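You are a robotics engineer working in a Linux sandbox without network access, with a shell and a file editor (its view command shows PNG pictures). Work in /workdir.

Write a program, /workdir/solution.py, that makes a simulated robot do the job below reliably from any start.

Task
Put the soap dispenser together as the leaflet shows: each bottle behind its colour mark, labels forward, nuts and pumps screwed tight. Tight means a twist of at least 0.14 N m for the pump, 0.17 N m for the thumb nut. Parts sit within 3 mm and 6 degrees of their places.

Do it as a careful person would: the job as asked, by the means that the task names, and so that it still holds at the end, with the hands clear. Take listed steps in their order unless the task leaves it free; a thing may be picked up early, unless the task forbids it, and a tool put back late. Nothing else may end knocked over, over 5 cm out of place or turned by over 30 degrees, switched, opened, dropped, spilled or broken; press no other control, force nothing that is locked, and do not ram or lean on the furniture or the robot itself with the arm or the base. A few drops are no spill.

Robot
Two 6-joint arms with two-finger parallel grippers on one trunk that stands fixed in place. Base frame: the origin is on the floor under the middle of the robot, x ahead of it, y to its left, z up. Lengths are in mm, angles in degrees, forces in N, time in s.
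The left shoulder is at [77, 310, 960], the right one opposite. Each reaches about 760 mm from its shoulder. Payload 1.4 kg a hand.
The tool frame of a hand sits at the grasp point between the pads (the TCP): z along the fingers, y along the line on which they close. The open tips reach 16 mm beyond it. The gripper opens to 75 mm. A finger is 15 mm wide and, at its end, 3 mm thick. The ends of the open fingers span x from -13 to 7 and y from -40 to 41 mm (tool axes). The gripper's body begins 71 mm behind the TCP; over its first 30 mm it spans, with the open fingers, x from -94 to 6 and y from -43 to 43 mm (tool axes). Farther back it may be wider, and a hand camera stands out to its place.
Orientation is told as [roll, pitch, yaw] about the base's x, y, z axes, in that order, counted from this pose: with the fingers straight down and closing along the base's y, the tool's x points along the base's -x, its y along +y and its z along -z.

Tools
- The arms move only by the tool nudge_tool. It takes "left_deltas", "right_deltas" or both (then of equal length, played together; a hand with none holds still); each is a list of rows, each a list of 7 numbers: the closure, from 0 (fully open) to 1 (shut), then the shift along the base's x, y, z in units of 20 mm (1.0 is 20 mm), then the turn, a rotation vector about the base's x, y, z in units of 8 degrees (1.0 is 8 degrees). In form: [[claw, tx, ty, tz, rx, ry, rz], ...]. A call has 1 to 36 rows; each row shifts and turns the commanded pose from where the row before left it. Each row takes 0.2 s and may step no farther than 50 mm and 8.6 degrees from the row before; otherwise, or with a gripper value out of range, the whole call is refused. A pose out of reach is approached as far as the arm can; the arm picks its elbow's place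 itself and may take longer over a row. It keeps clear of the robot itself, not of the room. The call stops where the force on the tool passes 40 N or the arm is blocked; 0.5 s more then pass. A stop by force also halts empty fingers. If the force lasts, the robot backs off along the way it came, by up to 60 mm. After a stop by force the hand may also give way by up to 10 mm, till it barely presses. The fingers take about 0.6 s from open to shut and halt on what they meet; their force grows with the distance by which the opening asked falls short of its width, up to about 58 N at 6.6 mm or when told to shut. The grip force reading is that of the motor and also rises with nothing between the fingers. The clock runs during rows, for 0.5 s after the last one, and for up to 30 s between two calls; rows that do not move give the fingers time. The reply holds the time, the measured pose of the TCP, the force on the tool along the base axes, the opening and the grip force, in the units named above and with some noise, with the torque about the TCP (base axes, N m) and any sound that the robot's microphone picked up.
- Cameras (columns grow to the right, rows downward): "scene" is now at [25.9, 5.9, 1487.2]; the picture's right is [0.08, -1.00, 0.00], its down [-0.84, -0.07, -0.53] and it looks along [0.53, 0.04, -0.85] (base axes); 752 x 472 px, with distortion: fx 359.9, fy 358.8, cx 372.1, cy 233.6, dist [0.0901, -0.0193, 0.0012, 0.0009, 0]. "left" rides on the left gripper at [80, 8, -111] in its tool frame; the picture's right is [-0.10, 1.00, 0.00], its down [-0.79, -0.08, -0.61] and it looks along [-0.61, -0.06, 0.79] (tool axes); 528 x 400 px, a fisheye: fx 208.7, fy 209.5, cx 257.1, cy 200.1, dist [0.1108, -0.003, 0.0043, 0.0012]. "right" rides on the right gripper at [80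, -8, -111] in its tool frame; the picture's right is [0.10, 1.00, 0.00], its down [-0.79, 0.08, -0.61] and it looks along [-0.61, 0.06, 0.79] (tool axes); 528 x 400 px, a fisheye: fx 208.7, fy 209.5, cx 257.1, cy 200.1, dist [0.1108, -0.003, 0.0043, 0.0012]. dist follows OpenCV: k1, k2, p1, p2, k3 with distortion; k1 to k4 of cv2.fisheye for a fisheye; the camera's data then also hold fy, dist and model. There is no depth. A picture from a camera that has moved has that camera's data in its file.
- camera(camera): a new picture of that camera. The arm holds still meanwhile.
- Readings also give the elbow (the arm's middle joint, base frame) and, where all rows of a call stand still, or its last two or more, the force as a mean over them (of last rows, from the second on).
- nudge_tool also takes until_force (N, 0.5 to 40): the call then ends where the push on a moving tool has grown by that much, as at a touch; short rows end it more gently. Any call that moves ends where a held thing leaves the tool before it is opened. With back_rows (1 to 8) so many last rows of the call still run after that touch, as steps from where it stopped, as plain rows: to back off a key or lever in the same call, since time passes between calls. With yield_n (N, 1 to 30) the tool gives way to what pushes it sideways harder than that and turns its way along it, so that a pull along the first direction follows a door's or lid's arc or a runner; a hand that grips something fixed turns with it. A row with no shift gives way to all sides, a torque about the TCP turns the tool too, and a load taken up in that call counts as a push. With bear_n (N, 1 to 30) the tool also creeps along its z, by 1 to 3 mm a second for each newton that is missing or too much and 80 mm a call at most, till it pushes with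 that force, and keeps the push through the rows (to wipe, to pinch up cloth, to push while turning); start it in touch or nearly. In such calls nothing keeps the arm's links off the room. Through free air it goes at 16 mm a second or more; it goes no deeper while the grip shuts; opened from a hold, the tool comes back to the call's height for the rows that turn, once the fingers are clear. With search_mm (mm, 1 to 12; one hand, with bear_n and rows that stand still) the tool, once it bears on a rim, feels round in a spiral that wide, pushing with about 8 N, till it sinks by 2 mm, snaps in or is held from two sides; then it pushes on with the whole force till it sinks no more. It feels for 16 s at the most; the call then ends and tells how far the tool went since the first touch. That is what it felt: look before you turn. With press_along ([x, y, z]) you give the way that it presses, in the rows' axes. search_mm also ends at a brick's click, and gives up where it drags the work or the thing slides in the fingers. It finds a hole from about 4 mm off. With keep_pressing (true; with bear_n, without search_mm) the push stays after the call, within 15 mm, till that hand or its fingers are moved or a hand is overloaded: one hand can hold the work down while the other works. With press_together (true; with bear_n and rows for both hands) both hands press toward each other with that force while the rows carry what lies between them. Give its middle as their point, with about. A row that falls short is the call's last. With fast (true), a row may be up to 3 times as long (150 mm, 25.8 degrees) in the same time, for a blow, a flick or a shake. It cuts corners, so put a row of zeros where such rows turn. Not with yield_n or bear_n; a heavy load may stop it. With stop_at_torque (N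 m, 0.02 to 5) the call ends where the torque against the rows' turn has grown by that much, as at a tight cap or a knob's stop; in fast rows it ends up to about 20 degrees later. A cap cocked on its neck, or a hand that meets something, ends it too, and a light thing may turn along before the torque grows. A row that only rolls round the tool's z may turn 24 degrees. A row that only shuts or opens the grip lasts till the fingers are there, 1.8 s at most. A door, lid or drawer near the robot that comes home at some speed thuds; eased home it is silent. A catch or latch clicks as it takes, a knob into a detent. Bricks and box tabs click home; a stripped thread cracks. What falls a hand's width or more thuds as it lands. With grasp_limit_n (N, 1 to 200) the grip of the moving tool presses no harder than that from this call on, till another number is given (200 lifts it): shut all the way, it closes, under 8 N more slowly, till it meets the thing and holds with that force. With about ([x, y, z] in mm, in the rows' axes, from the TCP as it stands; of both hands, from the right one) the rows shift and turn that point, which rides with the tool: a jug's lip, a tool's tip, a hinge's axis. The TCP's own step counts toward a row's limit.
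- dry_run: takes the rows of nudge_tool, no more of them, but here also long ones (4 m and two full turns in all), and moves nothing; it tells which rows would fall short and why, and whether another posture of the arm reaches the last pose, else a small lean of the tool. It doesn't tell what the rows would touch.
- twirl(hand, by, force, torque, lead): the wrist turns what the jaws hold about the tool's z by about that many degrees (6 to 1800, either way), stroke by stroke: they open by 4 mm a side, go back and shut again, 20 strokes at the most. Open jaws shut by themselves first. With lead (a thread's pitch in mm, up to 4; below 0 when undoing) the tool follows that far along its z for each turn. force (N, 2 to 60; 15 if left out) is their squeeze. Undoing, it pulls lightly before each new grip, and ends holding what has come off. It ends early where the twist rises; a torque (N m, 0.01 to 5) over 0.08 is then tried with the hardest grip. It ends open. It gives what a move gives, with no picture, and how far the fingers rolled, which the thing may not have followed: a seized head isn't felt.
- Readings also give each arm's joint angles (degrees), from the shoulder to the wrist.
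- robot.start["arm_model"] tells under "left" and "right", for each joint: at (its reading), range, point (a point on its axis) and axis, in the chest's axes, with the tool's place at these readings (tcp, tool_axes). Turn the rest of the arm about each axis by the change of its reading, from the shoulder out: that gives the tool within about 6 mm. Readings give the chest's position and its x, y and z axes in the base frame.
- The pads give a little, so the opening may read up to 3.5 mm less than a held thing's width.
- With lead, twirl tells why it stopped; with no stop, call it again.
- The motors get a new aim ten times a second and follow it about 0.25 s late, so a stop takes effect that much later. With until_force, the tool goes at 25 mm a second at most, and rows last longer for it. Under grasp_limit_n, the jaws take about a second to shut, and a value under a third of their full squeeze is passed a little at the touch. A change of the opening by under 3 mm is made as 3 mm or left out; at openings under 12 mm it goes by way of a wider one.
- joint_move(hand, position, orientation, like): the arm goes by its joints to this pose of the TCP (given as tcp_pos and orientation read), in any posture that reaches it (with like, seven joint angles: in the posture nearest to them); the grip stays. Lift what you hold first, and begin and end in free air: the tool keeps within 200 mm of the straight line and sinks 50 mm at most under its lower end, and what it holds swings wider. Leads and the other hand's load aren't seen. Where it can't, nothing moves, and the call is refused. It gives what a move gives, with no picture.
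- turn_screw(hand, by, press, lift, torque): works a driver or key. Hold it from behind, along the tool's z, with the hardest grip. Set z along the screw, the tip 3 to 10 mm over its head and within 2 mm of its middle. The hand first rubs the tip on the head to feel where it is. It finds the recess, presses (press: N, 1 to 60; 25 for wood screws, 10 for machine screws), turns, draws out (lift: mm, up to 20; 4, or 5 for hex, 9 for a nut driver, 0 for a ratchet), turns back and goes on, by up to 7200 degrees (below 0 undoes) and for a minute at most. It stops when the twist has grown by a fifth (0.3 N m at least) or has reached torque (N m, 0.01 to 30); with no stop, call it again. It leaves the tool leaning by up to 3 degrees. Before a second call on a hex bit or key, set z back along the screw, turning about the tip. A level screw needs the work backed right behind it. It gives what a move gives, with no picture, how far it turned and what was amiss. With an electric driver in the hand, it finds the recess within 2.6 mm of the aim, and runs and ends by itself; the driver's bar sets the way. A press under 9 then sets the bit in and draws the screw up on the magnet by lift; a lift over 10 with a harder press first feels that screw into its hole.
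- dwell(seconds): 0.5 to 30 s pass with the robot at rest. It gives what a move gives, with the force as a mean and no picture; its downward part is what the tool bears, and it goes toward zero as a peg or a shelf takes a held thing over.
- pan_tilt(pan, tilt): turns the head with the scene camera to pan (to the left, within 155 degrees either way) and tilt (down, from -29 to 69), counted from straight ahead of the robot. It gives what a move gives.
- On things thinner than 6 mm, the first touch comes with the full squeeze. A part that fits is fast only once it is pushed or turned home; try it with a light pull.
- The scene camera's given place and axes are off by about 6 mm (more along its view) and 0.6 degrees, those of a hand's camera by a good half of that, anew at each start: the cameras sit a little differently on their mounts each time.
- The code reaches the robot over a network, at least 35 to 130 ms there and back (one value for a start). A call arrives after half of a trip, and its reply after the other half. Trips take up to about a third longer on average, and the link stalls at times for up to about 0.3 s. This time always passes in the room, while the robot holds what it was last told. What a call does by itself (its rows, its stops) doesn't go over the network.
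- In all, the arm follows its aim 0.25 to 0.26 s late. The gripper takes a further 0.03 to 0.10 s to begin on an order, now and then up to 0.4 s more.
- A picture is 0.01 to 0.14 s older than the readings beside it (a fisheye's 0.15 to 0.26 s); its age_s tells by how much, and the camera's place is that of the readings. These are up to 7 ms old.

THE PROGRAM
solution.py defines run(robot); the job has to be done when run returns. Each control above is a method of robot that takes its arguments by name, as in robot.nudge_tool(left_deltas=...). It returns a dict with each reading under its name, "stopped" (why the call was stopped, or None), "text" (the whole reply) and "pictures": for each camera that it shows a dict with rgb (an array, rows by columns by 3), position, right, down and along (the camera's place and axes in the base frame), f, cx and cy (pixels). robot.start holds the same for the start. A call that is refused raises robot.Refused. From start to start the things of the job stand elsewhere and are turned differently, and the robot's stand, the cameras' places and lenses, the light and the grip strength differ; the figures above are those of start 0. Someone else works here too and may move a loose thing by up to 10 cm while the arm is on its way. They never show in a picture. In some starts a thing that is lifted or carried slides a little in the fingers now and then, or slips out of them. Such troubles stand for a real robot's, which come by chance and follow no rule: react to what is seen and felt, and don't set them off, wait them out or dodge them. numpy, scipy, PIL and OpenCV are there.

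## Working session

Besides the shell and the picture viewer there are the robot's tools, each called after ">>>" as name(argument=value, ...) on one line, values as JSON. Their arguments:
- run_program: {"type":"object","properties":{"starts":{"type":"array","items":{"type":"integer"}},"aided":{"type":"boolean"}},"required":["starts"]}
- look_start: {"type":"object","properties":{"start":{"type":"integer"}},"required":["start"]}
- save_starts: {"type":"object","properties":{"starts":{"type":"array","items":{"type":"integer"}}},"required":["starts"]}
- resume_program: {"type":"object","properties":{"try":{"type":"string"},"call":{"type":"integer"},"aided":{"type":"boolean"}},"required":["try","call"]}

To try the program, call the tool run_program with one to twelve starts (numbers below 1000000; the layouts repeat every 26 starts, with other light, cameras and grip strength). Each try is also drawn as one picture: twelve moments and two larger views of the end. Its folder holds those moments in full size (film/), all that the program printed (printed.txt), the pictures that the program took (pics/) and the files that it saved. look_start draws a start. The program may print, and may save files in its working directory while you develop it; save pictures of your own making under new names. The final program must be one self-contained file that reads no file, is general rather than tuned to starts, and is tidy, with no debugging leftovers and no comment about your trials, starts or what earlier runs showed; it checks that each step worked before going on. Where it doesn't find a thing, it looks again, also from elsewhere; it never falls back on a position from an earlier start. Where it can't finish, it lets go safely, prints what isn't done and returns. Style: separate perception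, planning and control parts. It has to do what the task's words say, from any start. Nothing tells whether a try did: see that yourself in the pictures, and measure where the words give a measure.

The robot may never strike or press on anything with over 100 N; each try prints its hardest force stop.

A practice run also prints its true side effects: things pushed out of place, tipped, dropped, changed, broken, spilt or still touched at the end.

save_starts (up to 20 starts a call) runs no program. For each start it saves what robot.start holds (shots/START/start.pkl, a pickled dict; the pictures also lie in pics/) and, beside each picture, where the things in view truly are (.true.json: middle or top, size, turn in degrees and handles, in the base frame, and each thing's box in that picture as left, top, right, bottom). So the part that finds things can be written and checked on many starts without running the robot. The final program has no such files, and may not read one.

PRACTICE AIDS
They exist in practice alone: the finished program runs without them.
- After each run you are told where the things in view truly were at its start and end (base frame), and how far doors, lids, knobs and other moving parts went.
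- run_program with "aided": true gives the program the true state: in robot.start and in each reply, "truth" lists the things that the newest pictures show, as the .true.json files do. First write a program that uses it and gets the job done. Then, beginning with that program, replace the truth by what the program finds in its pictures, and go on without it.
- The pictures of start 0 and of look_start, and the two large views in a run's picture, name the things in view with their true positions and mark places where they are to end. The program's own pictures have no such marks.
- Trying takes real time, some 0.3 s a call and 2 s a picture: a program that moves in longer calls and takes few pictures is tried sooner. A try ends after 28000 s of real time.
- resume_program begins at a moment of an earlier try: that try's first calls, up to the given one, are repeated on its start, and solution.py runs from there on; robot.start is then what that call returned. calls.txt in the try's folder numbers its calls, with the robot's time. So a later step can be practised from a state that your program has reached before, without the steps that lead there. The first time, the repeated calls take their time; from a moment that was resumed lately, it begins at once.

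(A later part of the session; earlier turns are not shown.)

```bash
cd /workdir && cat src/m5_finder.py src/m6_plan.py
```

```text
# ==================================================================================================
# Perception: finding things and reading labels
# ==================================================================================================

FOUND = 0.5               # the least rating at which a thing counts as found
IN_PLACE = 0.36           # a thing whose outline matches less than this in some direction has gone
WORK_AREA = ((180, -460), (660, 680))
LABEL_LINES = grid(np.linspace(-13, 13, 14), [-BOTTLE_HALF], [51.0, 57.7, 64.5])   # above, on and below the bold text
Sighting = namedtuple("Sighting", "rating pose")


def scan(view, shape, poses, shifts, spread=2, painted=True):
    """Try an outline at each pose with each shift. Returns each pose's best sighting, the best first."""
    sightings, everywhere = [], np.ones_like(view.free)
    for pose in poses:
        tried, paint = shifts, 0
        if painted:
            paint = view.paint_share(shape.paint, carry(pose, shape.patches) + shifts[:, None])
            tried, paint = shifts[paint > 0.55], paint[paint > 0.55]
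        outline = view.outline(shape, pose, region=everywhere) if len(tried) else None
        if outline and len(outline.points) > 5:
            some = slice(None, None, 1 + len(outline.points) // 130)
            pixels = view.project(carry(pose, outline.points[some]) + tried[:, None])
            scores = view.edge_score(pixels, outline.normals[some], outline.weights[some], spread) + 0.2 * paint
            sightings.append(Sighting(scores.max(), moved(*tried[scores.argmax()]) @ pose))
    return sorted(sightings, key=lambda sighting: -sighting.rating)


def alike(shape, a, b, shift, turn):
    return length(a[:3, 3] - b[:3, 3]) < shift and abs(wrap(heading(a) - heading(b), shape.period)) < turn


def ground(world, point):
    """The height of the board or the table under a point."""
    for name in world.shapes:
        if name.endswith("board") and (abs(carry(inverse(world.pose(name)), point)[:2]) - BOARD[:2]).max() < 8:
            return TABLE + BOARD[2]
    return TABLE


def upright_sightings(world, view, shape, area, height):
    """Search an area (its two corners) for an upright thing. Without a height, it stands on the ground."""
    low, high = np.array(area, float)
    step, size = 3 * view.pixel_size(np.r_[(low + high) / 2, TABLE + 40]), length(shape.rows[:, :2]).max()
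    counts = np.ceil((high - low) / min(14 * step, 2 * size)).astype(int)
    half = (high - low) / counts / 2
    tiles = grid(*(np.linspace(a + h, b - h, count) for a, b, h, count in zip(low, high, half, counts)))
    shifts = grid(*(np.linspace(-h, h, 2 + int(2 * h / step)) for h in half), [0])
    yaw_step = min(15.0, 1.7 * step / size / DEGREE)
    yaws = np.linspace(0, shape.period, int(np.ceil(shape.period / yaw_step)), endpoint=False)
    poses = [upright(x, y, height or ground(world, (x, y, TABLE)), yaw) for x, y in tiles for yaw in yaws]
    sightings = scan(view, shape, poses, shifts)
    if height:
        return sightings
    return [Sighting(rating, grounded(world, view, pose)) for rating, pose in sightings[:200]]


def grounded(world, view, pose):
    """A pose slid along its line of sight to the height of the ground."""
    ray = pose[:3, 3] - view.pose[:3, 3]
    return moved(*ray * (ground(world, pose[:3, 3]) - pose[2, 3]) / ray[2]) @ pose


def is_vacant(world, name, pose):
    """Whether no other thing of some height is known to stand where this pose would put a thing."""
    if name.endswith("board"):
        others = [other for other in world.shapes if other.endswith("board") and other != name]
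        return all(length(world.pose(other)[:2, 3] - pose[:2, 3]) > 2 * BOARD[0] for other in others)
    patches = carry(pose, world.shapes[name].patches)
    return all(shape.gap(carry(inverse(other), patches)).mean() > 2 for shape, other in world.solids(name))


def find(world, view, name, shape, area, heights, refuted):
    """Look for a thing in an area of a picture, and believe the best sighting. Returns whether there was one.

    Poses at which a closer look did not show it come last.
    """
    view.pose = world.pose(view.camera)
    searched = world.copy()
    searched.shapes[name] = shape
    poses = []
    for height in heights:
        distinct = []
        for _, pose in upright_sightings(world, view, shape, area, height):
            if not any(alike(shape, pose, other, 14, 25) for other in distinct) and is_vacant(searched, name, pose):
                distinct.append(pose)
                if len(distinct) == 6:
                    break
        poses += distinct
    best = Sighting(0.0, None)
    for pose in poses:
        trial = world.copy()
        trial.put(name, pose, spread_on_plane(8, 6 if shape.period > 1 else 0), None, shape)
        quality, share, _ = trial.adjust(view, name)
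        paint = view.paint_share(shape.paint, carry(trial.pose(name), shape.patches))
        rating = quality * min(1.0, 0.4 + share) * min(1.0, 0.3 + paint)
        if rating > FOUND:
            rating *= 0.5 ** any(alike(shape, trial.pose(name), other, 12, 15) for other in refuted)
            best = max(best, Sighting(rating, trial.pose(name)), key=lambda sighting: sighting.rating)
    if best.pose is not None:
        world.put(name, best.pose, spread_on_plane(10, 6 if shape.period > 1 else 0), None, shape)
        world.adjust(view, name)
    view.pose = world.pose(view.camera)
    return best.pose is not None


def follow_slide(world, view, name):
    """Allow for a held part having slid or swung between the pads."""
    hand, shape = world.parent(name), world.shapes[name]
    tool, held = world.pose(hand), world.pose(name, hand)
    poses = [tool @ about((0, 0, 9), turned(y=swing)) @ held for swing in np.arange(-24, 25, 3)]
    shifts = grid(np.arange(-12, 12.1, 1.5), [0], np.arange(-6, 15.1, 1.5)) @ tool[:3, :3].T
    now = scan(view, shape, [tool @ held], np.zeros((1, 3)), 1, False)
    best = scan(view, shape, poses, shifts, 1, False)
    if now and best[0].rating > now[0].rating + 0.08:
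        world.put(name, inverse(tool) @ best[0].pose, (1.5, 0.5, 1.5, 1, 2.5, 1), hand)
    else:
        world.loosen(name, (0.5, 0.15, 0.5, 0.3, 1.0, 0.3))


def label_pixels(view, side, others):
    """Where a bottle's side would show its text, and at how many pixels a millimetre (0 if it is hidden)."""
    points = carry(side, LABEL_LINES)
    pixels = view.project(points)
    if (carry(inverse(side), view.pose[:3, 3])[1] > -BOTTLE_HALF - 10 or not view.free[view.index(pixels)].all()
            or not view.unhidden(points, others).all()):
        return None, 0.0
    pixels = pixels.reshape(-1, 3, 2)
    along, across = pixels[-1, 1] - pixels[0, 1], pixels[7, 2] - pixels[7, 0]
    return pixels, abs(np.linalg.det([along, across])) / max(length(along), 12) / 13.5


def label_evidence(world, view, name):
    """For each of a bottle's four sides, the log odds that this picture shows the label there."""
    evidence = np.zeros(4)
    for k in range(4):
        pixels, sharpness = label_pixels(view, world.pose(name) @ turned(z=90 * k), world.solids(name))
        if sharpness > 0.2:
            tones = view.sample(view.tones[..., 0], pixels)
            contrast = np.sort((tones[:, 0] + tones[:, 2]) / 2 - tones[:, 1])[3:-3].mean()
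            evidence[k] = np.clip((contrast - min(0.25, 0.65 * (sharpness - 0.1))) / 0.03, -5, 5)
    return evidence


def label_odds(evidence):
    odds = np.exp(evidence - evidence.max())
    return odds / odds.sum()


class Watch:
    """Takes the pictures, and keeps the world and what is known of the labels up to date."""

    def __init__(self, robot, world):
        self.robot, self.world = robot, world
        self.labels = {name: np.zeros(4) for name in MARKS}
        self.refuted, self.suspects = {name: [] for name in THINGS}, set()
        self.blanks = {hand: world.copy().view(robot.start["pictures"][hand], hand) for hand in SIDE}

    def picture(self, camera):
        return self.world.view(self.robot.camera(camera=camera)["pictures"][camera], camera)

    def imagine(self, hand, tool):
        """The view that a hand's camera would have from a tool pose."""
        view = copy.copy(self.blanks[hand])
        view.pose = tool @ self.world.pose(hand + " camera", hand)
        return view

    def learn(self, view):
        """Learn from a picture. Returns the things that it confirms, and those that have gone from their places."""
        world = self.world
        before = world.state, world.covariance
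        matches = world.observe(view)
        gone = [name for name, match in matches.items() if match.share > 0.3 and match.weakest < IN_PLACE]
        if gone:
            world.state, world.covariance = before
            world.observe(view, gone)
        confirmed = [name for name, match in matches.items() if match.share > 0.15 and match.weakest > 0.45]
        for name in MARKS.keys() & confirmed:
            weight = 0.5 if view.camera == "scene camera" else 1.0
            self.labels[name] = np.clip(self.labels[name] + weight * label_evidence(world, view, name), -8, 8)
        return confirmed, gone

    def see(self, hand, *expected):
        """Look with a hand's camera. The expected things must not have gone. Returns the things confirmed."""
        view, held = self.picture(hand), self.world.held(hand)
        if held:
            follow_slide(self.world, view, held)
        confirmed, gone = self.learn(view)
        for name in expected:
            if name in gone:
                if self.world.parent(name) is None:
                    self.suspects.add(name)
                    self.refuted[name].append(self.world.pose(name))
                raise Trouble(f"the {name} is not where it was")
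        return confirmed

    def search(self, view, name, area=WORK_AREA):
        """Find a thing anew."""
        world, (shape, heights) = self.world, THINGS[name]
        if not find(world, view, name, shape, area, heights, self.refuted[name]):
            return False
        if name in MARKS:
            self.labels[name] = np.zeros(4)
        if name in PUMPS and "pump board" in world.shapes:
            pose = upright(*world.pose(name)[:3, 3], heading(world.pose("pump board")))
            world.put(name, pose, spread_on_plane(6, 3))
            world.adjust(view, name)
        return True

    def survey(self):
        """Check everything with the head camera, and search for the things that are not where they were."""
        world, view = self.world, self.picture("scene")
        gone = self.suspects.union(self.learn(view)[1])
        for name in gone:
            if world.parent(name) not in gone:
                world.forget(name)
        self.suspects.clear()
        for name in THINGS:
            if name not in world.shapes:
                self.search(view, name)
        self.learn(view)


# ==================================================================================================
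# Planning: grasps, routes, views and the holder's place
# ==================================================================================================

FINGER_SECTIONS = ((16, -6, 2.5), (6, -14, 4), (-4, -23, 5.5), (-14, -32, 7), (-28, -44, 13),
                   (-44, -60, 20), (-62, -78, 25))        # z, least x and thickness of a finger
GOOD_CLEARANCE = 25.0
FULL_OPENING = 75.0
JAW_ROOM = 18.0           # how much wider than a part the fingers open for it

# How a kind of part is handled. A grip is a point and a yaw in the part's frame, and a lean to the
# side. The pads bear so far beyond the TCP. The hand lines up so far above the grip, lifts the part
# by so much, and opens so wide to let go.
Kind = namedtuple("Kind", "grips tilts pad width force above lift release")
KINDS = {
    "holder": Kind([((0, ROW - 27, 30), yaw, 0) for yaw in (0, 180)]
                   + [((x, ROW, 30), yaw, 0) for x in (-PITCH / 2, PITCH / 2) for yaw in (90, 270)],
                   range(0, 31, 10), 8, 5.0, 200, 20, 22, 23),
    "bottle": Kind([((0, 0, 105), yaw, 0) for yaw in range(0, 360, 15)], range(0, 41, 8), 6, 21.6, 30, 28, 35, 40),
    "plate": Kind([((0, 0, 2), yaw, 0) for yaw in (0, 180)], range(0, 41, 5), 11, 42.0, 40, 16, 40, 55),
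    "nut": Kind([((0, 0, 11.5), yaw, 0) for yaw in range(0, 360, 30)], range(0, 41, 10), 9, 24.0, 40, 18, 40, 42),
    "pump": Kind([((0, 0, 13), yaw, 0) for yaw in (90, 270, 75, 105, 255, 285)], range(10, 46, 5),
                 10, 29.6, 35, 25, 72, 46),
    "pan": Kind([((0, 0, 11), yaw, side) for side in (0, -16, 16) for yaw in (0, 180)], range(-10, 31, 10),
                11, 40.0, 25, 22, 40, 48)}

# A screwed part's pitch, and its height in the holder when tight. It is turned by a grip so far up,
# in steps no larger than the chunk near the end. For the way back the open hand rises by so much.
Thread = namedtuple("Thread", "pitch seat grip pad tilts chunk rise")
THREADS = {"nut": Thread(1.0, POST_TOP + PLATE[2], 11.5, 9, (0, 10, 20), 18, 0),
           "pump": Thread(3.3, 109.7, 15, 12, (10, 15, 20), 13, 38)}

Way = namedtuple("Way", "seat poses cost")    # where a part is to end, and the poses that lead there
Plan = namedtuple("Plan", "hand grasp square way")    # the tool in the part's frame before and after the grip shuts
Strokes = namedtuple("Strokes", "hand tilt first last")


def kind_of(name):
    return KINDS[name.split()[-1]]


def hand_points(opening):
    """Points on the fingers, the gripper's body and the camera, in the tool frame."""
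    fingers = [(x, side * (opening / 2 + out), z) for z, least, thick in FINGER_SECTIONS for side in (-1, 1)
               for x in np.linspace(least, 8, 2 + (8 - least) // 14)
               for out in (0, np.interp(x, (least, -6), (min(thick, 3 - z / 6), thick)) if least < -6 else thick)]
    return np.vstack([fingers, grid(np.linspace(-94, 6, 9), np.linspace(-45, 45, 7), [-71, -86, -101, -140]),
                      grid([30, 45, 60, 75, 90, 104], [-28, -14, 0, 14, 28], [-92, -135])])


def part_points(shape):
    return shape.rows[::1 + len(shape.rows) // 80, :3]


def clearance(points, solids):
    """The least distance of these points from the table and the things on it."""
    least = points[:, 2].min() - TABLE
    for shape, pose in solids:
        local = carry(inverse(pose), points)
        low, high = shape.rows[:, :3].min(0) - GOOD_CLEARANCE, shape.rows[:, :3].max(0) + GOOD_CLEARANCE
        local = local[((local > low) & (local < high)).all(1)]
        if len(local):
            least = min(least, shape.gap(local).min())
    return least


def comfort(world, hand, tools, points, solids):
    """How well an arm can take these tool poses: 0 at best, minus infinity if out of reach or blocked."""
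    room = 15.0
    for tool in tools:
        room = min(room, joint_room(world.motor_joints(hand, tool)))
        if room < 2:
            return -np.inf
    at_tips = points[:, 2] > -20
    body, tips = (clearance(np.vstack([carry(tool, some) for tool in tools]), solids)
                  for some in (points[~at_tips], points[at_tips]))
    if body < 1 or tips < -6:
        return -np.inf
    return room - 15 + min(body - 15, 0) + min(tips - 3, 0)


def grasp_pose(point, yaw, tilt, pad):
    """The tool pose that has its pads, so far beyond the TCP, on this point.

    The fingers close along y turned by the yaw. They tilt about that line, so the pads stay upright.
    """
    return upright(*point, yaw) @ turned(y=-tilt) @ DOWN @ moved(z=-pad)


def choose_grasp(world, name, ways):
    """The hand, the grasp and the way that suit both the place where a part is and where it is to go."""
    kind, pose, solids, others = kind_of(name), world.pose(name), world.solids(), world.solids(name)
    taking, leaving = hand_points(kind.width + JAW_ROOM), hand_points(kind.release)
    ways = [way for way in ways if name == "holder"
            or clearance(carry(way.poses[0], part_points(world.shapes[name])), others) > 6]
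    takes = []
    for hand in SIDE:
        for point, yaw, side in kind.grips:
            for tilt in kind.tilts:
                square = grasp_pose(point, yaw, tilt, kind.pad)
                grasp = about(point, turned(x=side)) @ square
                tools = [moved(z=z) @ pose @ grasp for z in (max(kind.lift, kind.above + 15), 0)]
                rating = comfort(world, hand, tools, taking, solids) - 0.15 * abs(tilt) - abs(side)
                takes.append((rating, hand, grasp, square))
    best, plan = -np.inf, None
    for rating, hand, grasp, square in sorted(takes, key=lambda take: -take[0]):
        for way in ways:
            if rating - way.cost > best + 1:
                total = rating - way.cost + comfort(world, hand, [T @ square for T in way.poses], leaving, others)
                if total > best:
                    best, plan = total, Plan(hand, grasp, square, way)
    if plan is None:
        raise Trouble(f"no hand can take the {name} to its place")
    return plan


def choose_strokes(world, name):
    """The hand, tilt and range of yaws that give the longest strokes round a screwed part."""
    thread, others = THREADS[name.split()[-1]], world.solids(name)
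    middle, points = world.pose(name)[:3, 3], hand_points(kind_of(name).release)
    heights = (middle[2] + thread.grip + max(thread.rise, 20), TABLE + thread.seat + thread.grip)
    best, strokes = 0.0, None
    for hand in SIDE:
        for tilt in thread.tilts:
            run = []
            for yaw in bearing(hand, middle) + np.arange(-130, 131, 5):
                tools = [grasp_pose((*middle[:2], z), yaw, tilt, thread.pad) for z in heights]
                run = run + [yaw] if comfort(world, hand, tools, points, others) > -22 else []
                if run and run[-1] - run[0] - 1.5 * tilt > best:
                    best, strokes = run[-1] - run[0] - 1.5 * tilt, Strokes(hand, tilt, run[-1], run[0])
    if strokes is None:
        raise Trouble(f"no hand can turn the {name}")
    return strokes


def to_polar(hand, pose):
    """A tool pose as radius, bearing and height about the shoulder, and yaw against that bearing, pitch and roll."""
    R, way = pose @ DOWN, bearing(hand, pose[:3, 3])
    return np.array([length(pose[:2, 3] - shoulder(hand)[:2]), way, pose[2, 3], wrap(heading(R) - way),
                     -np.arcsin(R[2, 0]) / DEGREE, np.arctan2(R[2, 1], R[2, 2]) / DEGREE])


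def from_polar(hand, polar):
    radius, way, z, yaw, pitch, roll = polar
    return (upright(*shoulder(hand)[:2], z, way) @ upright(radius, 0, 0, yaw)
            @ turned(y=pitch) @ turned(x=roll) @ DOWN)


def polar_line(a, b, step):
    span = max(length(np.r_[b[0] - a[0], (b[1] - a[1]) * 7, b[2] - a[2]]), 4 * abs(b[3:] - a[3:]).max())
    return [a + (b - a) * share for share in eased(1 + int(span / step))]


def parking_pose(hand):
    return from_polar(hand, (290, 62 * SIDE[hand], 985, 0, -12, 0))


def plan_route(world, hand, goal):
    """Tool poses, one for each row, that lead up from where the hand is, across, and down to the goal."""
    held, points = world.held(hand), hand_points(world.openings[hand])
    if held:
        points = np.vstack([points, carry(world.pose(held, hand), part_points(world.shapes[held]))])
    solids = world.solids(held)
    ends = [to_polar(hand, world.pose(hand)), to_polar(hand, goal)]
    needed = min(1.5, joint_room(world.joints[hand]) - 1)

    def reachable(polar):
        return joint_room(world.motor_joints(hand, from_polar(hand, polar))) > needed

    def raised(polar, z):
        while polar[2] + 1 < z and reachable(polar + min(10, z - polar[2]) * np.eye(6)[2]):
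            polar = polar + min(10, z - polar[2]) * np.eye(6)[2]
        return polar

    def rate(stops):
        line = stops[:1] + [polar for a, b in zip(stops, stops[1:]) for polar in polar_line(a, b, 14)]
        if not all(map(reachable, line[1:-1])):
            return -np.inf
        return clearance(np.vstack([carry(from_polar(hand, polar), points) for polar in line]), solids)

    lowest = max(ends[0][2], ends[1][2])
    levels = [(z, raised(ends[0], z), raised(ends[1], z)) for z in lowest + np.arange(0, max(20, 1030 - lowest), 20)]
    enough = min(GOOD_CLEARANCE, *(rate([end]) for end in levels[-1][1:])) - 2

    def choices():
        for _, a, b in levels:
            yield [a, b]
        chance = np.random.default_rng(0)
        for _ in range(150):
            z, a, b = levels[chance.integers(len(levels))]
            middle = a + (b - a) * chance.uniform(0.1, 0.9, 6)
            middle[:3] = middle[0] + chance.uniform(-110, 30), middle[1] + chance.uniform(-15, 15), z
            yield [a, middle, b]

    best, stops = -np.inf, None
    for choice in choices():
        rating = rate(choice)
        if rating > best + 1:
            best, stops = rating, choice
        if best > enough:
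            break
    if best < min(3, enough):
        raise Trouble(f"there is no clear way for the {hand} arm")
    stops = [ends[0], *stops, ends[1]]
    return [from_polar(hand, polar) for a, b in zip(stops, stops[1:]) if abs(a - b).max() > 0.01
            for polar in polar_line(a, b, 22)]


def viewing_pose(hand, point, tilt, spin):
    """A tool pose at this point, with the fingers tilted away from the shoulder and spun about their length."""
    return upright(*point, bearing(hand, point)) @ turned(y=-tilt) @ turned(z=spin) @ DOWN


def choose_view(watch, hand, place, worth):
    """The tool pose near a place whose view is worth most. It stays on the near side of the farthest part."""
    world = watch.world
    farthest = max(pose[0, 3] for _, pose in world.solids())
    points = grid(place[0] + np.arange(-160, 81, 60), place[1] + np.arange(-140, 141, 70), [880, 940])
    tools = [viewing_pose(hand, point, tilt, spin) for point in points[points[:, 0] < farthest]
             for tilt in (0, 20) for spin in (0, -50, 50, -100, 100)]
    tools = [tool for tool in tools if joint_room(joints_at(hand, tool)) > 10]
    worths = np.array([worth(watch.imagine(hand, tool)) for tool in tools])
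    for i in np.argsort(-worths, kind="stable"):
        if worths[i] > 0 and clearance(carry(tools[i], hand_points(FULL_OPENING)), world.solids()) > 22:
            return tools[i]
    return None


def spots(places, points):
    """Where points of the holder would lie for each of many places (x, y, yaw)."""
    cos, sin = np.cos(places[:, 2:] * DEGREE), np.sin(places[:, 2:] * DEGREE)
    x, y = np.transpose(points)
    return np.stack([places[:, :1] + cos * x - sin * y, places[:, 1:2] + sin * x + cos * y], -1)


def reach_margin(places):
    """By how much each place of the holder is within reach of both arms.

    The left arm has to turn upright over the necks and studs. The right arm has to reach them with
    its hand tilted, and it holds the plate best where that points at its shoulder.
    """
    row = spots(places, grid([-POST, -PITCH, 0, PITCH, POST], [ROW]))
    rays = row - shoulder("right")[:2]
    left, right = length(row - shoulder("left")[:2]), length(rays)
    askew = abs(wrap(np.arctan2(rays[:, 2, 1], rays[:, 2, 0]) / DEGREE - places[:, 2], 180))
    return np.min([560 - right[:, 1:4].max(1), 590 - right.max(1), 595 - askew - right[:, 2],
                   450 - left[:, 1:4].max(1), 490 - left.max(1), left.min(1) - 220], 0)


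def choose_holder_place(world):
    """The nearest pose of the holder that both arms reach well, on the free table between the boards."""
    pose = world.pose("holder")
    here = np.array([*pose[:2, 3], heading(pose)])
    rim = np.vstack([grid(np.linspace(-1, 1, 9), [-1, 1]), grid([-1, 1], [-0.5, 0, 0.5])]) * BASE[:2]
    others = [name for name in world.shapes if name != "holder" and world.parent(name) is None]

    def gaps(places):
        points = np.pad(spots(places, rim).reshape(-1, 2), ((0, 0), (0, 1)))
        each = [world.shapes[name].gap(carry(inverse(world.pose(name)), points) * (1, 1, 0) + (0, 0, 4))
                for name in others]
        return np.min(each, 0).reshape(len(places), -1).min(1)

    corners = [carry(world.pose(name), grid([-1, 1], [-1, 1], [0]) * BOARD)[:, :2] for name in others
               if name.endswith("board")]
    hull = cv2.convexHull(np.vstack(corners + [spots(here[None], rim)[0]]).astype(np.float32))[:, 0]
    sides = np.roll(hull, -1, 0) - hull
    inward = sides[:, ::-1] * (-1, 1) / length(sides)[:, None]
    places = here + grid(np.arange(-200, 101, 10), np.arange(-140, 141, 10), np.arange(-90, 91, 6))
    effort = length(places[:, :2] - here[:2]) + 2 * abs(places[:, 2] - here[2])
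    ratings = np.minimum(reach_margin(places), 15) - 0.03 * effort
    ratings[(spots(places, rim) @ inward.T - (hull * inward).sum(1)).min((1, 2)) < -15] = -np.inf
    tight = min(8, gaps(here[None])[0] - 2)
    for some in np.array_split(places[np.argsort(-ratings)[:np.isfinite(ratings).sum()]], 200):
        free = gaps(some) > 12
        for share in (0.2, 0.4, 0.6, 0.8):
            free &= gaps(here + (some - here) * share) > tight
        if free.any():
            x, y, yaw = some[free.argmax()]
            return upright(x, y, TABLE, yaw)
    return pose
```

```bash
cd /workdir && cat src/m7_arm.py src/m8_hands.py
```

```text
# ==================================================================================================
# Control: one arm
# ==================================================================================================

TRAVEL_STEP = np.array([4.0, 4, 4, 6, 6, 8])      # degrees of each joint in one row
BACKSWING = np.array([0.9, 0.9, 0.9, 0.9, 1.2, 1.2])
FRICTION = np.array([[-0.45, -1.3, -0.85, -0.55, -0.55, -0.53], [0.45, 0.9, 0.6, 0.55, 0.55, 0.53]])


def joint_line(start, end):
    count = max(2, int(np.ceil((abs(end - start) / TRAVEL_STEP).max())))
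    return [start + (end - start) * share for share in eased(count)]


def straight_line(start, end, step):
    span = max(length(end[:3, 3] - start[:3, 3]), 2.5 * length(turn_vector(inverse(start) @ end)))
    return [blend(start, end, share) for share in eased(max(2, int(np.ceil(span / step))))]


class Arm:
    """One arm. It is sent to true poses; the world model turns them into motor angles.

    A joint stops short of its command by its friction, so each command leads by what that joint
    was last seen to trail in that direction.
    """

    def __init__(self, robot, world, hand):
        self.robot, self.world, self.hand = robot, world, hand
        self.reply = robot.start
        self.command = read_pose(robot.start, hand)
        self.aim = self.joints.copy()
        self.way = np.ones(6)
        self.trail = FRICTION.copy()
        self.closure = 0.0

    @property
    def joints(self):
        return self.world.joints[self.hand]

    @property
    def pose(self):
        return self.world.pose(self.hand)

    @property
    def opening(self):
        return self.reply[self.hand + "_gripper_width"]

    @property
    def twist(self):
        """The torque (N m) against a clockwise turn about the vertical."""
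        return self.reply[self.hand + "_wrist_torque"][2]

    def _send(self, commands, rest, play, **options):
        """Play commanded joint angles, one row each unless a step is too long for a row."""
        rows = []
        for joints in commands:
            pose = tool_at(self.hand, np.clip(joints, LOWEST - 1, HIGHEST + 1))
            shift, turn = pose[:3, 3] - self.command[:3, 3], turn_vector(pose[:3, :3] @ self.command[:3, :3].T)
            count = 1 + int(max(length(shift) / 49, length(turn) / 8.5))
            rows += [[self.closure, *(shift / 20 / count).tolist(), *(turn / 8 / count).tolist()]] * count
            self.command = pose
        rows += [[self.closure] + [0.0] * 6] * rest
        for first in range(0, len(rows), 36):
            self.reply = self.robot.nudge_tool(**{self.hand + "_deltas": rows[first:first + 36]}, **options)
            reading = read_pose(self.reply, self.hand)
            self.world.arm_moved(self.hand, joints_at(self.hand, reading), play, self.opening)
            if self.reply["stopped"]:
                self.command, self.aim = reading, self.joints.copy()
                raise Trouble(f"the {self.hand} arm was stopped: {self.reply['stopped']}")

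    def _follow(self, path, free):
        """Go through these motor angles. In free air, learn from where the joints end."""
        play, commands, run = self.world.play[self.hand], [], np.zeros(6)
        for joints in path:
            onward = (joints - self.aim) * self.way
            step = self.way * np.where(onward > -0.1, np.maximum(onward, 0), onward)
            run = np.where(step * self.way < 0, 0, run) + abs(step)
            self.way = np.where(step * self.way < 0, -self.way, self.way)
            self.aim = self.aim + step
            play = np.clip(play + step / 0.2, -1, 1)
            commands.append(self.aim + self.trail[(self.way > 0).astype(int), range(6)])
        self._send(commands, 2, play)
        if free:
            lag = np.clip(self.aim - self.joints, -1, 1)
            self.trail[(self.way > 0).astype(int), range(6)] += 0.6 * (run > 0.6) * lag

    def _motor_joints(self, pose, play=np.zeros(6)):
        joints = self.world.motor_joints(self.hand, pose, play)
        if joint_room(joints) < min(-2, joint_room(self.joints) - 2):
            raise Trouble(f"a pose is out of the {self.hand} arm's reach")
        return joints

    def move(self, poses, free=True):
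        self._follow([self._motor_joints(pose) for pose in poses], free)

    def slide(self, start, end, step=5.0, free=True):
        self.move(straight_line(start, end, step), free)

    def withdraw(self, shift):
        """Move by this shift, or as much of it as is within reach."""
        poses = straight_line(self.pose, moved(*shift) @ self.pose, 9.0)
        rooms = [joint_room(self.world.motor_joints(self.hand, pose)) for pose in poses]
        self.move([pose for pose, room in zip(poses, np.minimum.accumulate(rooms)) if room > 0], free=False)

    def settle(self, pose):
        """Come to a pose from a little above it, with every joint moving, so that none is left stuck."""
        way = self._motor_joints(pose) - self.world.motor_joints(self.hand, moved(z=12) @ pose)
        way = np.where(abs(way) > 0.25, np.sign(way), (1, 1, 1, 1, -1, 1)) * np.maximum(abs(way), BACKSWING)
        end = self._motor_joints(pose, np.sign(way))
        self._follow(joint_line(self.aim, end - way) + [end - way * share for share in np.linspace(1, 0, 5)], True)

    def relax(self):
        """Stop pushing on what the hand touches."""
        self._follow(joint_line(self.aim, self.joints), False)

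    def open(self, opening):
        closure = float(np.clip(1 - opening / FULL_OPENING, 0, 1))
        if closure != self.closure:
            self.closure = closure
            self._send([], 3, self.world.play[self.hand])

    def shut(self, force):
        self.closure = 1.0
        self._send([], 3, self.world.play[self.hand], grasp_limit_n=force)


# ==================================================================================================
# Control: handling parts under the hand cameras
# ==================================================================================================

PADS = np.array([[0, -15, 8], [0, 15, 8]])        # points of the tool by which it is lined up
SWAY = (0.5, 0.2, 0.5, 0.5, 1.0, 0.5)             # how far a held part may settle in the grip unseen
SEATED = (1.0, 1.0, 1.5, 1.5, 1.5, 1.5)           # how far a part that was let go may be off
TIGHT = 0.25              # N m over the twist of free running: well above what either part needs

# A part goes in from a hover, where it is lined up so closely (mm). Each step then lowers it to a
# depth, and it has to get below a height to count as having gone in. All are counted from its seat.
Feed = namedtuple("Feed", "hover within steps")


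def circling(pose, middle, radius):
    """Poses that go twice round a small circle about a pose while they rock about the vertical."""
    angles = np.linspace(0, 4 * np.pi, 19)[1:]
    radii = radius * np.sqrt(abs(np.sin(angles / 4)))
    return [moved(r * np.cos(a), r * np.sin(a)) @ about(middle, turned(z=0.6 * r * np.sin(1.5 * a))) @ pose
            for a, r in zip(angles, radii)]


def steps_to(start, end):
    """Angles from just after the start to the end, close enough for one row each."""
    return np.linspace(start, end, 2 + int(abs(end - start) / 7.5))[1:]


class Hands:
    """Both arms: travelling, lining up, taking, feeding in, screwing and letting go."""

    def __init__(self, robot, world, watch):
        self.world, self.watch = world, watch
        self.arms = {hand: Arm(robot, world, hand) for hand in SIDE}
        self.parked = set()
        self.sources = {}         # the parent and the pose from which each part was taken

    # ---- getting about

    def park(self, *hands):
        for hand in hands:
            if hand not in self.parked:
                self.arms[hand].move(plan_route(self.world, hand, parking_pose(hand)))
                self.parked.add(hand)

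    def travel(self, hand, pose):
        self.park(*(other for other in SIDE if other != hand))
        route = plan_route(self.world, hand, pose)
        self.parked.discard(hand)
        self.arms[hand].move(route)

    def line_up(self, hand, name, goal, points, within, *expected):
        """Bring the tool, or the part in it, to a goal that may itself become better known."""
        world, arm = self.world, self.arms[hand]

        def miss():
            errors = carry(world.pose(name), points) - carry(goal(), points)
            return max(length(errors[:, :2]).max(), abs(errors[:, 2]).max() / 2.5)

        for looks in range(6):
            for tries in range(5):
                if miss() < within * (0.8 + 0.1 * (tries + looks)):
                    break
                arm.settle(goal() @ world.pose(hand, name))
            self.watch.see(hand, *expected)
            if miss() < within * (1 + 0.15 * looks):
                return
        raise Trouble(f"the {hand} hand could not be lined up")

    # ---- taking and letting go

    def grips(self, hand, name):
        width = kind_of(name).width
        return max(0.4 * width, width - 5.5) < self.arms[hand].opening < width + 3

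    def shut_on(self, hand, name, force):
        self.arms[hand].shut(force)
        if not self.grips(hand, name):
            raise Trouble(f"the fingers did not close on the {name}")

    def grip(self, name, plan):
        world, kind, hand, arm = self.world, kind_of(name), plan.hand, self.arms[plan.hand]

        def over(height):
            return moved(z=height) @ world.pose(name) @ plan.grasp

        arm.open(kind.width + JAW_ROOM)
        self.travel(hand, over(kind.above + 15))
        world.loosen(name, spread_on_plane(1.5, 1.5))
        self.watch.see(hand, name)
        self.line_up(hand, hand, lambda: over(kind.above), PADS, 1.8, name)
        arm.slide(over(kind.above), over(0))
        self.shut_on(hand, name, kind.force)

    def take(self, name, plan):
        """Grip a part and lift it. The pads square it up; along them it stays as it was met."""
        world, hand, arm = self.world, plan.hand, self.arms[plan.hand]
        self.grip(name, plan)
        self.sources[name] = world.parent(name), world.pose(name, world.parent(name))
        along = (inverse(plan.grasp) @ world.pose(hand, name))[:3, 3] * (1, 0, 1)
        world.put(name, inverse(plan.square @ moved(*along)), (1.5, 1, 1.5, 2, 2, 2), hand)
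        arm.slide(arm.pose, moved(z=kind_of(name).lift) @ arm.pose, free=False)
        self.check_load(hand, name)

    def check_load(self, hand, name, *expected):
        if not self.grips(hand, name):
            raise Trouble(f"the {name} slipped out")
        self.world.loosen(name, SWAY)
        self.watch.see(hand, name, *expected)

    def bring(self, hand, name, pose):
        """Carry a part to a pose near the holder, and look there."""
        self.travel(hand, pose @ self.world.pose(hand, name))
        self.world.loosen("holder", spread_on_plane(0.7, 0.3))
        self.check_load(hand, name, "holder")

    def shift(self, hand, name, start, end, step=4.0):
        grip = self.world.pose(hand, name)
        self.arms[hand].slide(start @ grip, end @ grip, step, free=False)

    def let_go(self, hand, name, parent, pose, spread=SEATED):
        """Open the fingers, believe the part to have this pose on its parent, and draw back along its axis."""
        arm, up = self.arms[hand], self.world.pose(name)[:3, 2]
        arm.relax()
        arm.open(kind_of(name).release)
        self.world.put(name, pose, spread, parent)
        arm.withdraw(up * (kind_of(name).above + 17))

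    def drag(self, plan):
        """Slide the holder by one of its walls, taking some of its weight off the table."""
        world, arm, kind = self.world, self.arms[plan.hand], KINDS["holder"]
        self.grip("holder", plan)
        grip, goal = world.pose(plan.hand, "holder"), plan.way.seat
        sent, aim = moved(z=kind.lift) @ world.pose("holder"), moved(z=kind.lift) @ goal
        arm.slide(arm.pose, sent @ grip, free=False)
        try:
            for _ in range(3):
                arm.slide(sent @ grip, aim @ grip, 6, free=False)
                now, sent = arm.pose @ inverse(grip), aim
                shift, turn = np.clip(goal[:2, 3] - now[:2, 3], -12, 12), np.clip(wrap(heading(goal) - heading(now)), -5, 5)
                if length(shift) < 5 and abs(turn) < 3:
                    break
                aim = moved(*shift) @ aim @ turned(z=turn)
            arm.slide(sent @ grip, upright(*now[:2, 3], TABLE - 2, heading(now)) @ grip, free=False)
        finally:
            now = arm.pose @ inverse(grip)
            world.put("holder", upright(*now[:2, 3], TABLE, heading(now)), spread_on_plane(4, 3))
        self.let_go(plan.hand, "holder", None, world.pose("holder"), spread_on_plane(4, 3))
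        self.watch.see(plan.hand, "holder")

    # ---- feeding parts in

    def feed(self, hand, name, seat, points, feed):
        """Lower a held part into its seat (a function, as the seat's pose keeps being learnt)."""
        def over(height):
            return moved(z=height) @ seat()

        def goes_in(depth, entered):
            for radius in (0, 2, 3.5):
                if radius:
                    tool = over(depth) @ self.world.pose(hand, name)
                    self.arms[hand].move(circling(tool, seat()[:3, 3], radius), free=False)
                self.check_load(hand, name, "holder")
                if (carry(self.world.pose(name), points) - carry(seat(), points))[:, 2].max() < entered:
                    return True
            return False

        for _ in range(4):
            self.line_up(hand, name, lambda: over(feed.hover), points, feed.within, name, "holder")
            height = feed.hover
            for depth, entered in feed.steps:
                self.shift(hand, name, over(height), over(depth))
                height = depth
                if not goes_in(depth, entered):
                    break
            else:
                return
            self.shift(hand, name, over(height), over(feed.hover))
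        raise Trouble(f"the {name} would not go in")

    def start_thread(self, hand, name, seat, depth, angle):
        """Turn a part that is pressed on its thread until it holds, and let go."""
        world, grip = self.world, self.world.pose(hand, name)
        self.arms[hand].move([moved(z=depth) @ seat @ turned(z=-turn) @ grip for turn in steps_to(0, angle)], free=False)
        pose = world.pose(name, "holder")
        self.let_go(hand, name, "holder", upright(*pose[:3, 3], heading(pose)), (1, 1, 1.5, 1, 1, 3))

    # ---- screwing parts tight

    def tighten(self, name):
        """Screw a part down, stroke by stroke, until it resists with the twist that counts as tight."""
        world, kind, thread = self.world, kind_of(name), THREADS[name.split()[-1]]
        strokes = choose_strokes(world, name)
        hand, arm, hover = strokes.hand, self.arms[strokes.hand], max(thread.rise, kind.above)

        def around(yaw, rise=0.0):
            return grasp_pose(world.pose(name)[:3, 3] + (0, 0, thread.grip + rise), yaw, strokes.tilt, thread.pad)

        def first_yaw():
            """A nozzle has to lie in the gap between the fingers, with room for them to slip on."""
            if world.shapes[name].period == 1:
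                return strokes.first
            off = wrap(strokes.first - heading(world.pose(name)) - 90 - 85, 180) + 85
            return strokes.first - max(0.0, off - 15)

        arm.open(kind.release)
        self.travel(hand, around(first_yaw(), hover + 5))
        self.watch.see(hand, name)
        force, free_twists, yaw, rise = 32.0, [0.08], None, hover
        for _ in range(int(16 / thread.pitch) + 6):
            start = first_yaw()
            if yaw is not None:
                arm.move([around(turn, rise) for turn in steps_to(yaw, start)])
            if rise:
                self.line_up(hand, hand, lambda: around(start, rise), PADS, 2.2, name)
                arm.slide(around(start, rise), around(start), 6)
            self.shut_on(hand, name, force)
            yaw, twists = self.stroke(hand, name, around, start, strokes.last, free_twists)
            arm.open(kind.release)
            self.watch.see(hand, name)
            if self.height_over_seat(name) < 1.2 and (twists > TIGHT).sum() > 1:
                arm.withdraw((0, 0, hover + 8))
                return
            if (twists > TIGHT / 2).sum() > 1:
                if force > 50:
                    break
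                force += 10
            rise = thread.rise
            if rise:
                arm.slide(around(yaw), around(yaw, rise), 8)
        raise Trouble(f"the {name} did not come tight")

    def height_over_seat(self, name):
        return self.world.pose(name, "holder")[2, 3] - THREADS[name.split()[-1]].seat

    def stroke(self, hand, name, around, start, last, free_twists):
        """Turn a gripped part clockwise, in small chunks near its seat. Returns the yaw reached and the twists met."""
        world, arm, thread = self.world, self.arms[hand], THREADS[name.split()[-1]]
        descent = thread.pitch / 360
        free_run = (self.height_over_seat(name) - 0.7 - 0.4 * thread.pitch) / descent
        yaw, followed, twists = start, 0.0, np.zeros(0)
        while yaw > last + 2 and (twists > TIGHT).sum() < 2:
            free = free_run - (start - yaw) > 2 * thread.chunk
            chunk = min(90.0, free_run - (start - yaw)) if free else thread.chunk / (1 + 0.7 * (twists > TIGHT).any())
            end = max(last, yaw - chunk)
            arm.move([around(turn, (turn - start) * descent - 1) for turn in steps_to(yaw, end)], free=False)
            twists = np.append(twists, arm.twist - np.median(free_twists))
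            if free and twists[-1] < TIGHT:
                free_twists.append(arm.twist)
            followed += (yaw - end) * (twists[-1] < TIGHT)
            yaw = end
        if twists[-1] > TIGHT / 2:
            arm.relax()
        pose = moved(z=-followed * descent) @ world.pose(name, "holder") @ turned(z=-followed)
        world.put(name, pose, (0.5, 0.5, 0.3 * thread.pitch, 0.3, 0.3, 6), "holder")
        return yaw, twists

    # ---- getting out of trouble

    def put_back(self, hand, name):
        """Return a held part to where it was taken from."""
        world, kind, (parent, pose) = self.world, kind_of(name), self.sources[name]

        def over(height):
            return moved(z=height) @ world.pose(parent) @ pose

        if world.pose(name)[2, 3] < world.pose("holder")[2, 3] + 125 + kind.lift:
            self.arms[hand].withdraw((0, 0, kind.lift))
        self.travel(hand, over(kind.lift) @ world.pose(hand, name))
        self.line_up(hand, name, lambda: over(kind.lift), part_points(world.shapes[name]), 3)
        self.shift(hand, name, over(kind.lift), over(-2))
        self.let_go(hand, name, parent, pose, spread_on_plane(3, 3))

    def set_down(self, hand, name):
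        """Lower a held part until it touches something, and let go."""
        arm = self.arms[hand]
        goal = arm.pose
        while arm.pose[2, 3] - goal[2, 3] < 9 and goal[2, 3] > TABLE:
            goal = moved(z=-8) @ goal
            arm.move([goal], free=False)
        self.let_go(hand, name, None, self.world.pose(name))
        self.watch.suspects.add(name)

    def clear(self):
        """Whatever the hands were doing, leave them empty and parked."""
        world = self.world
        for hand, arm in self.arms.items():
            name = world.held(hand)
            for release in (self.put_back, self.set_down):
                if name and world.held(hand) and self.grips(hand, name):
                    with contextlib.suppress(Trouble):
                        release(hand, name)
            if world.held(hand):
                world.put(name, world.pose(name), SEATED)
                world.forget(name)
            if arm.closure == 1:
                arm.relax()
                arm.open(arm.opening + 16)
            if hand not in self.parked:
                arm.withdraw((0, 0, 50))
        self.park(*SIDE)
```

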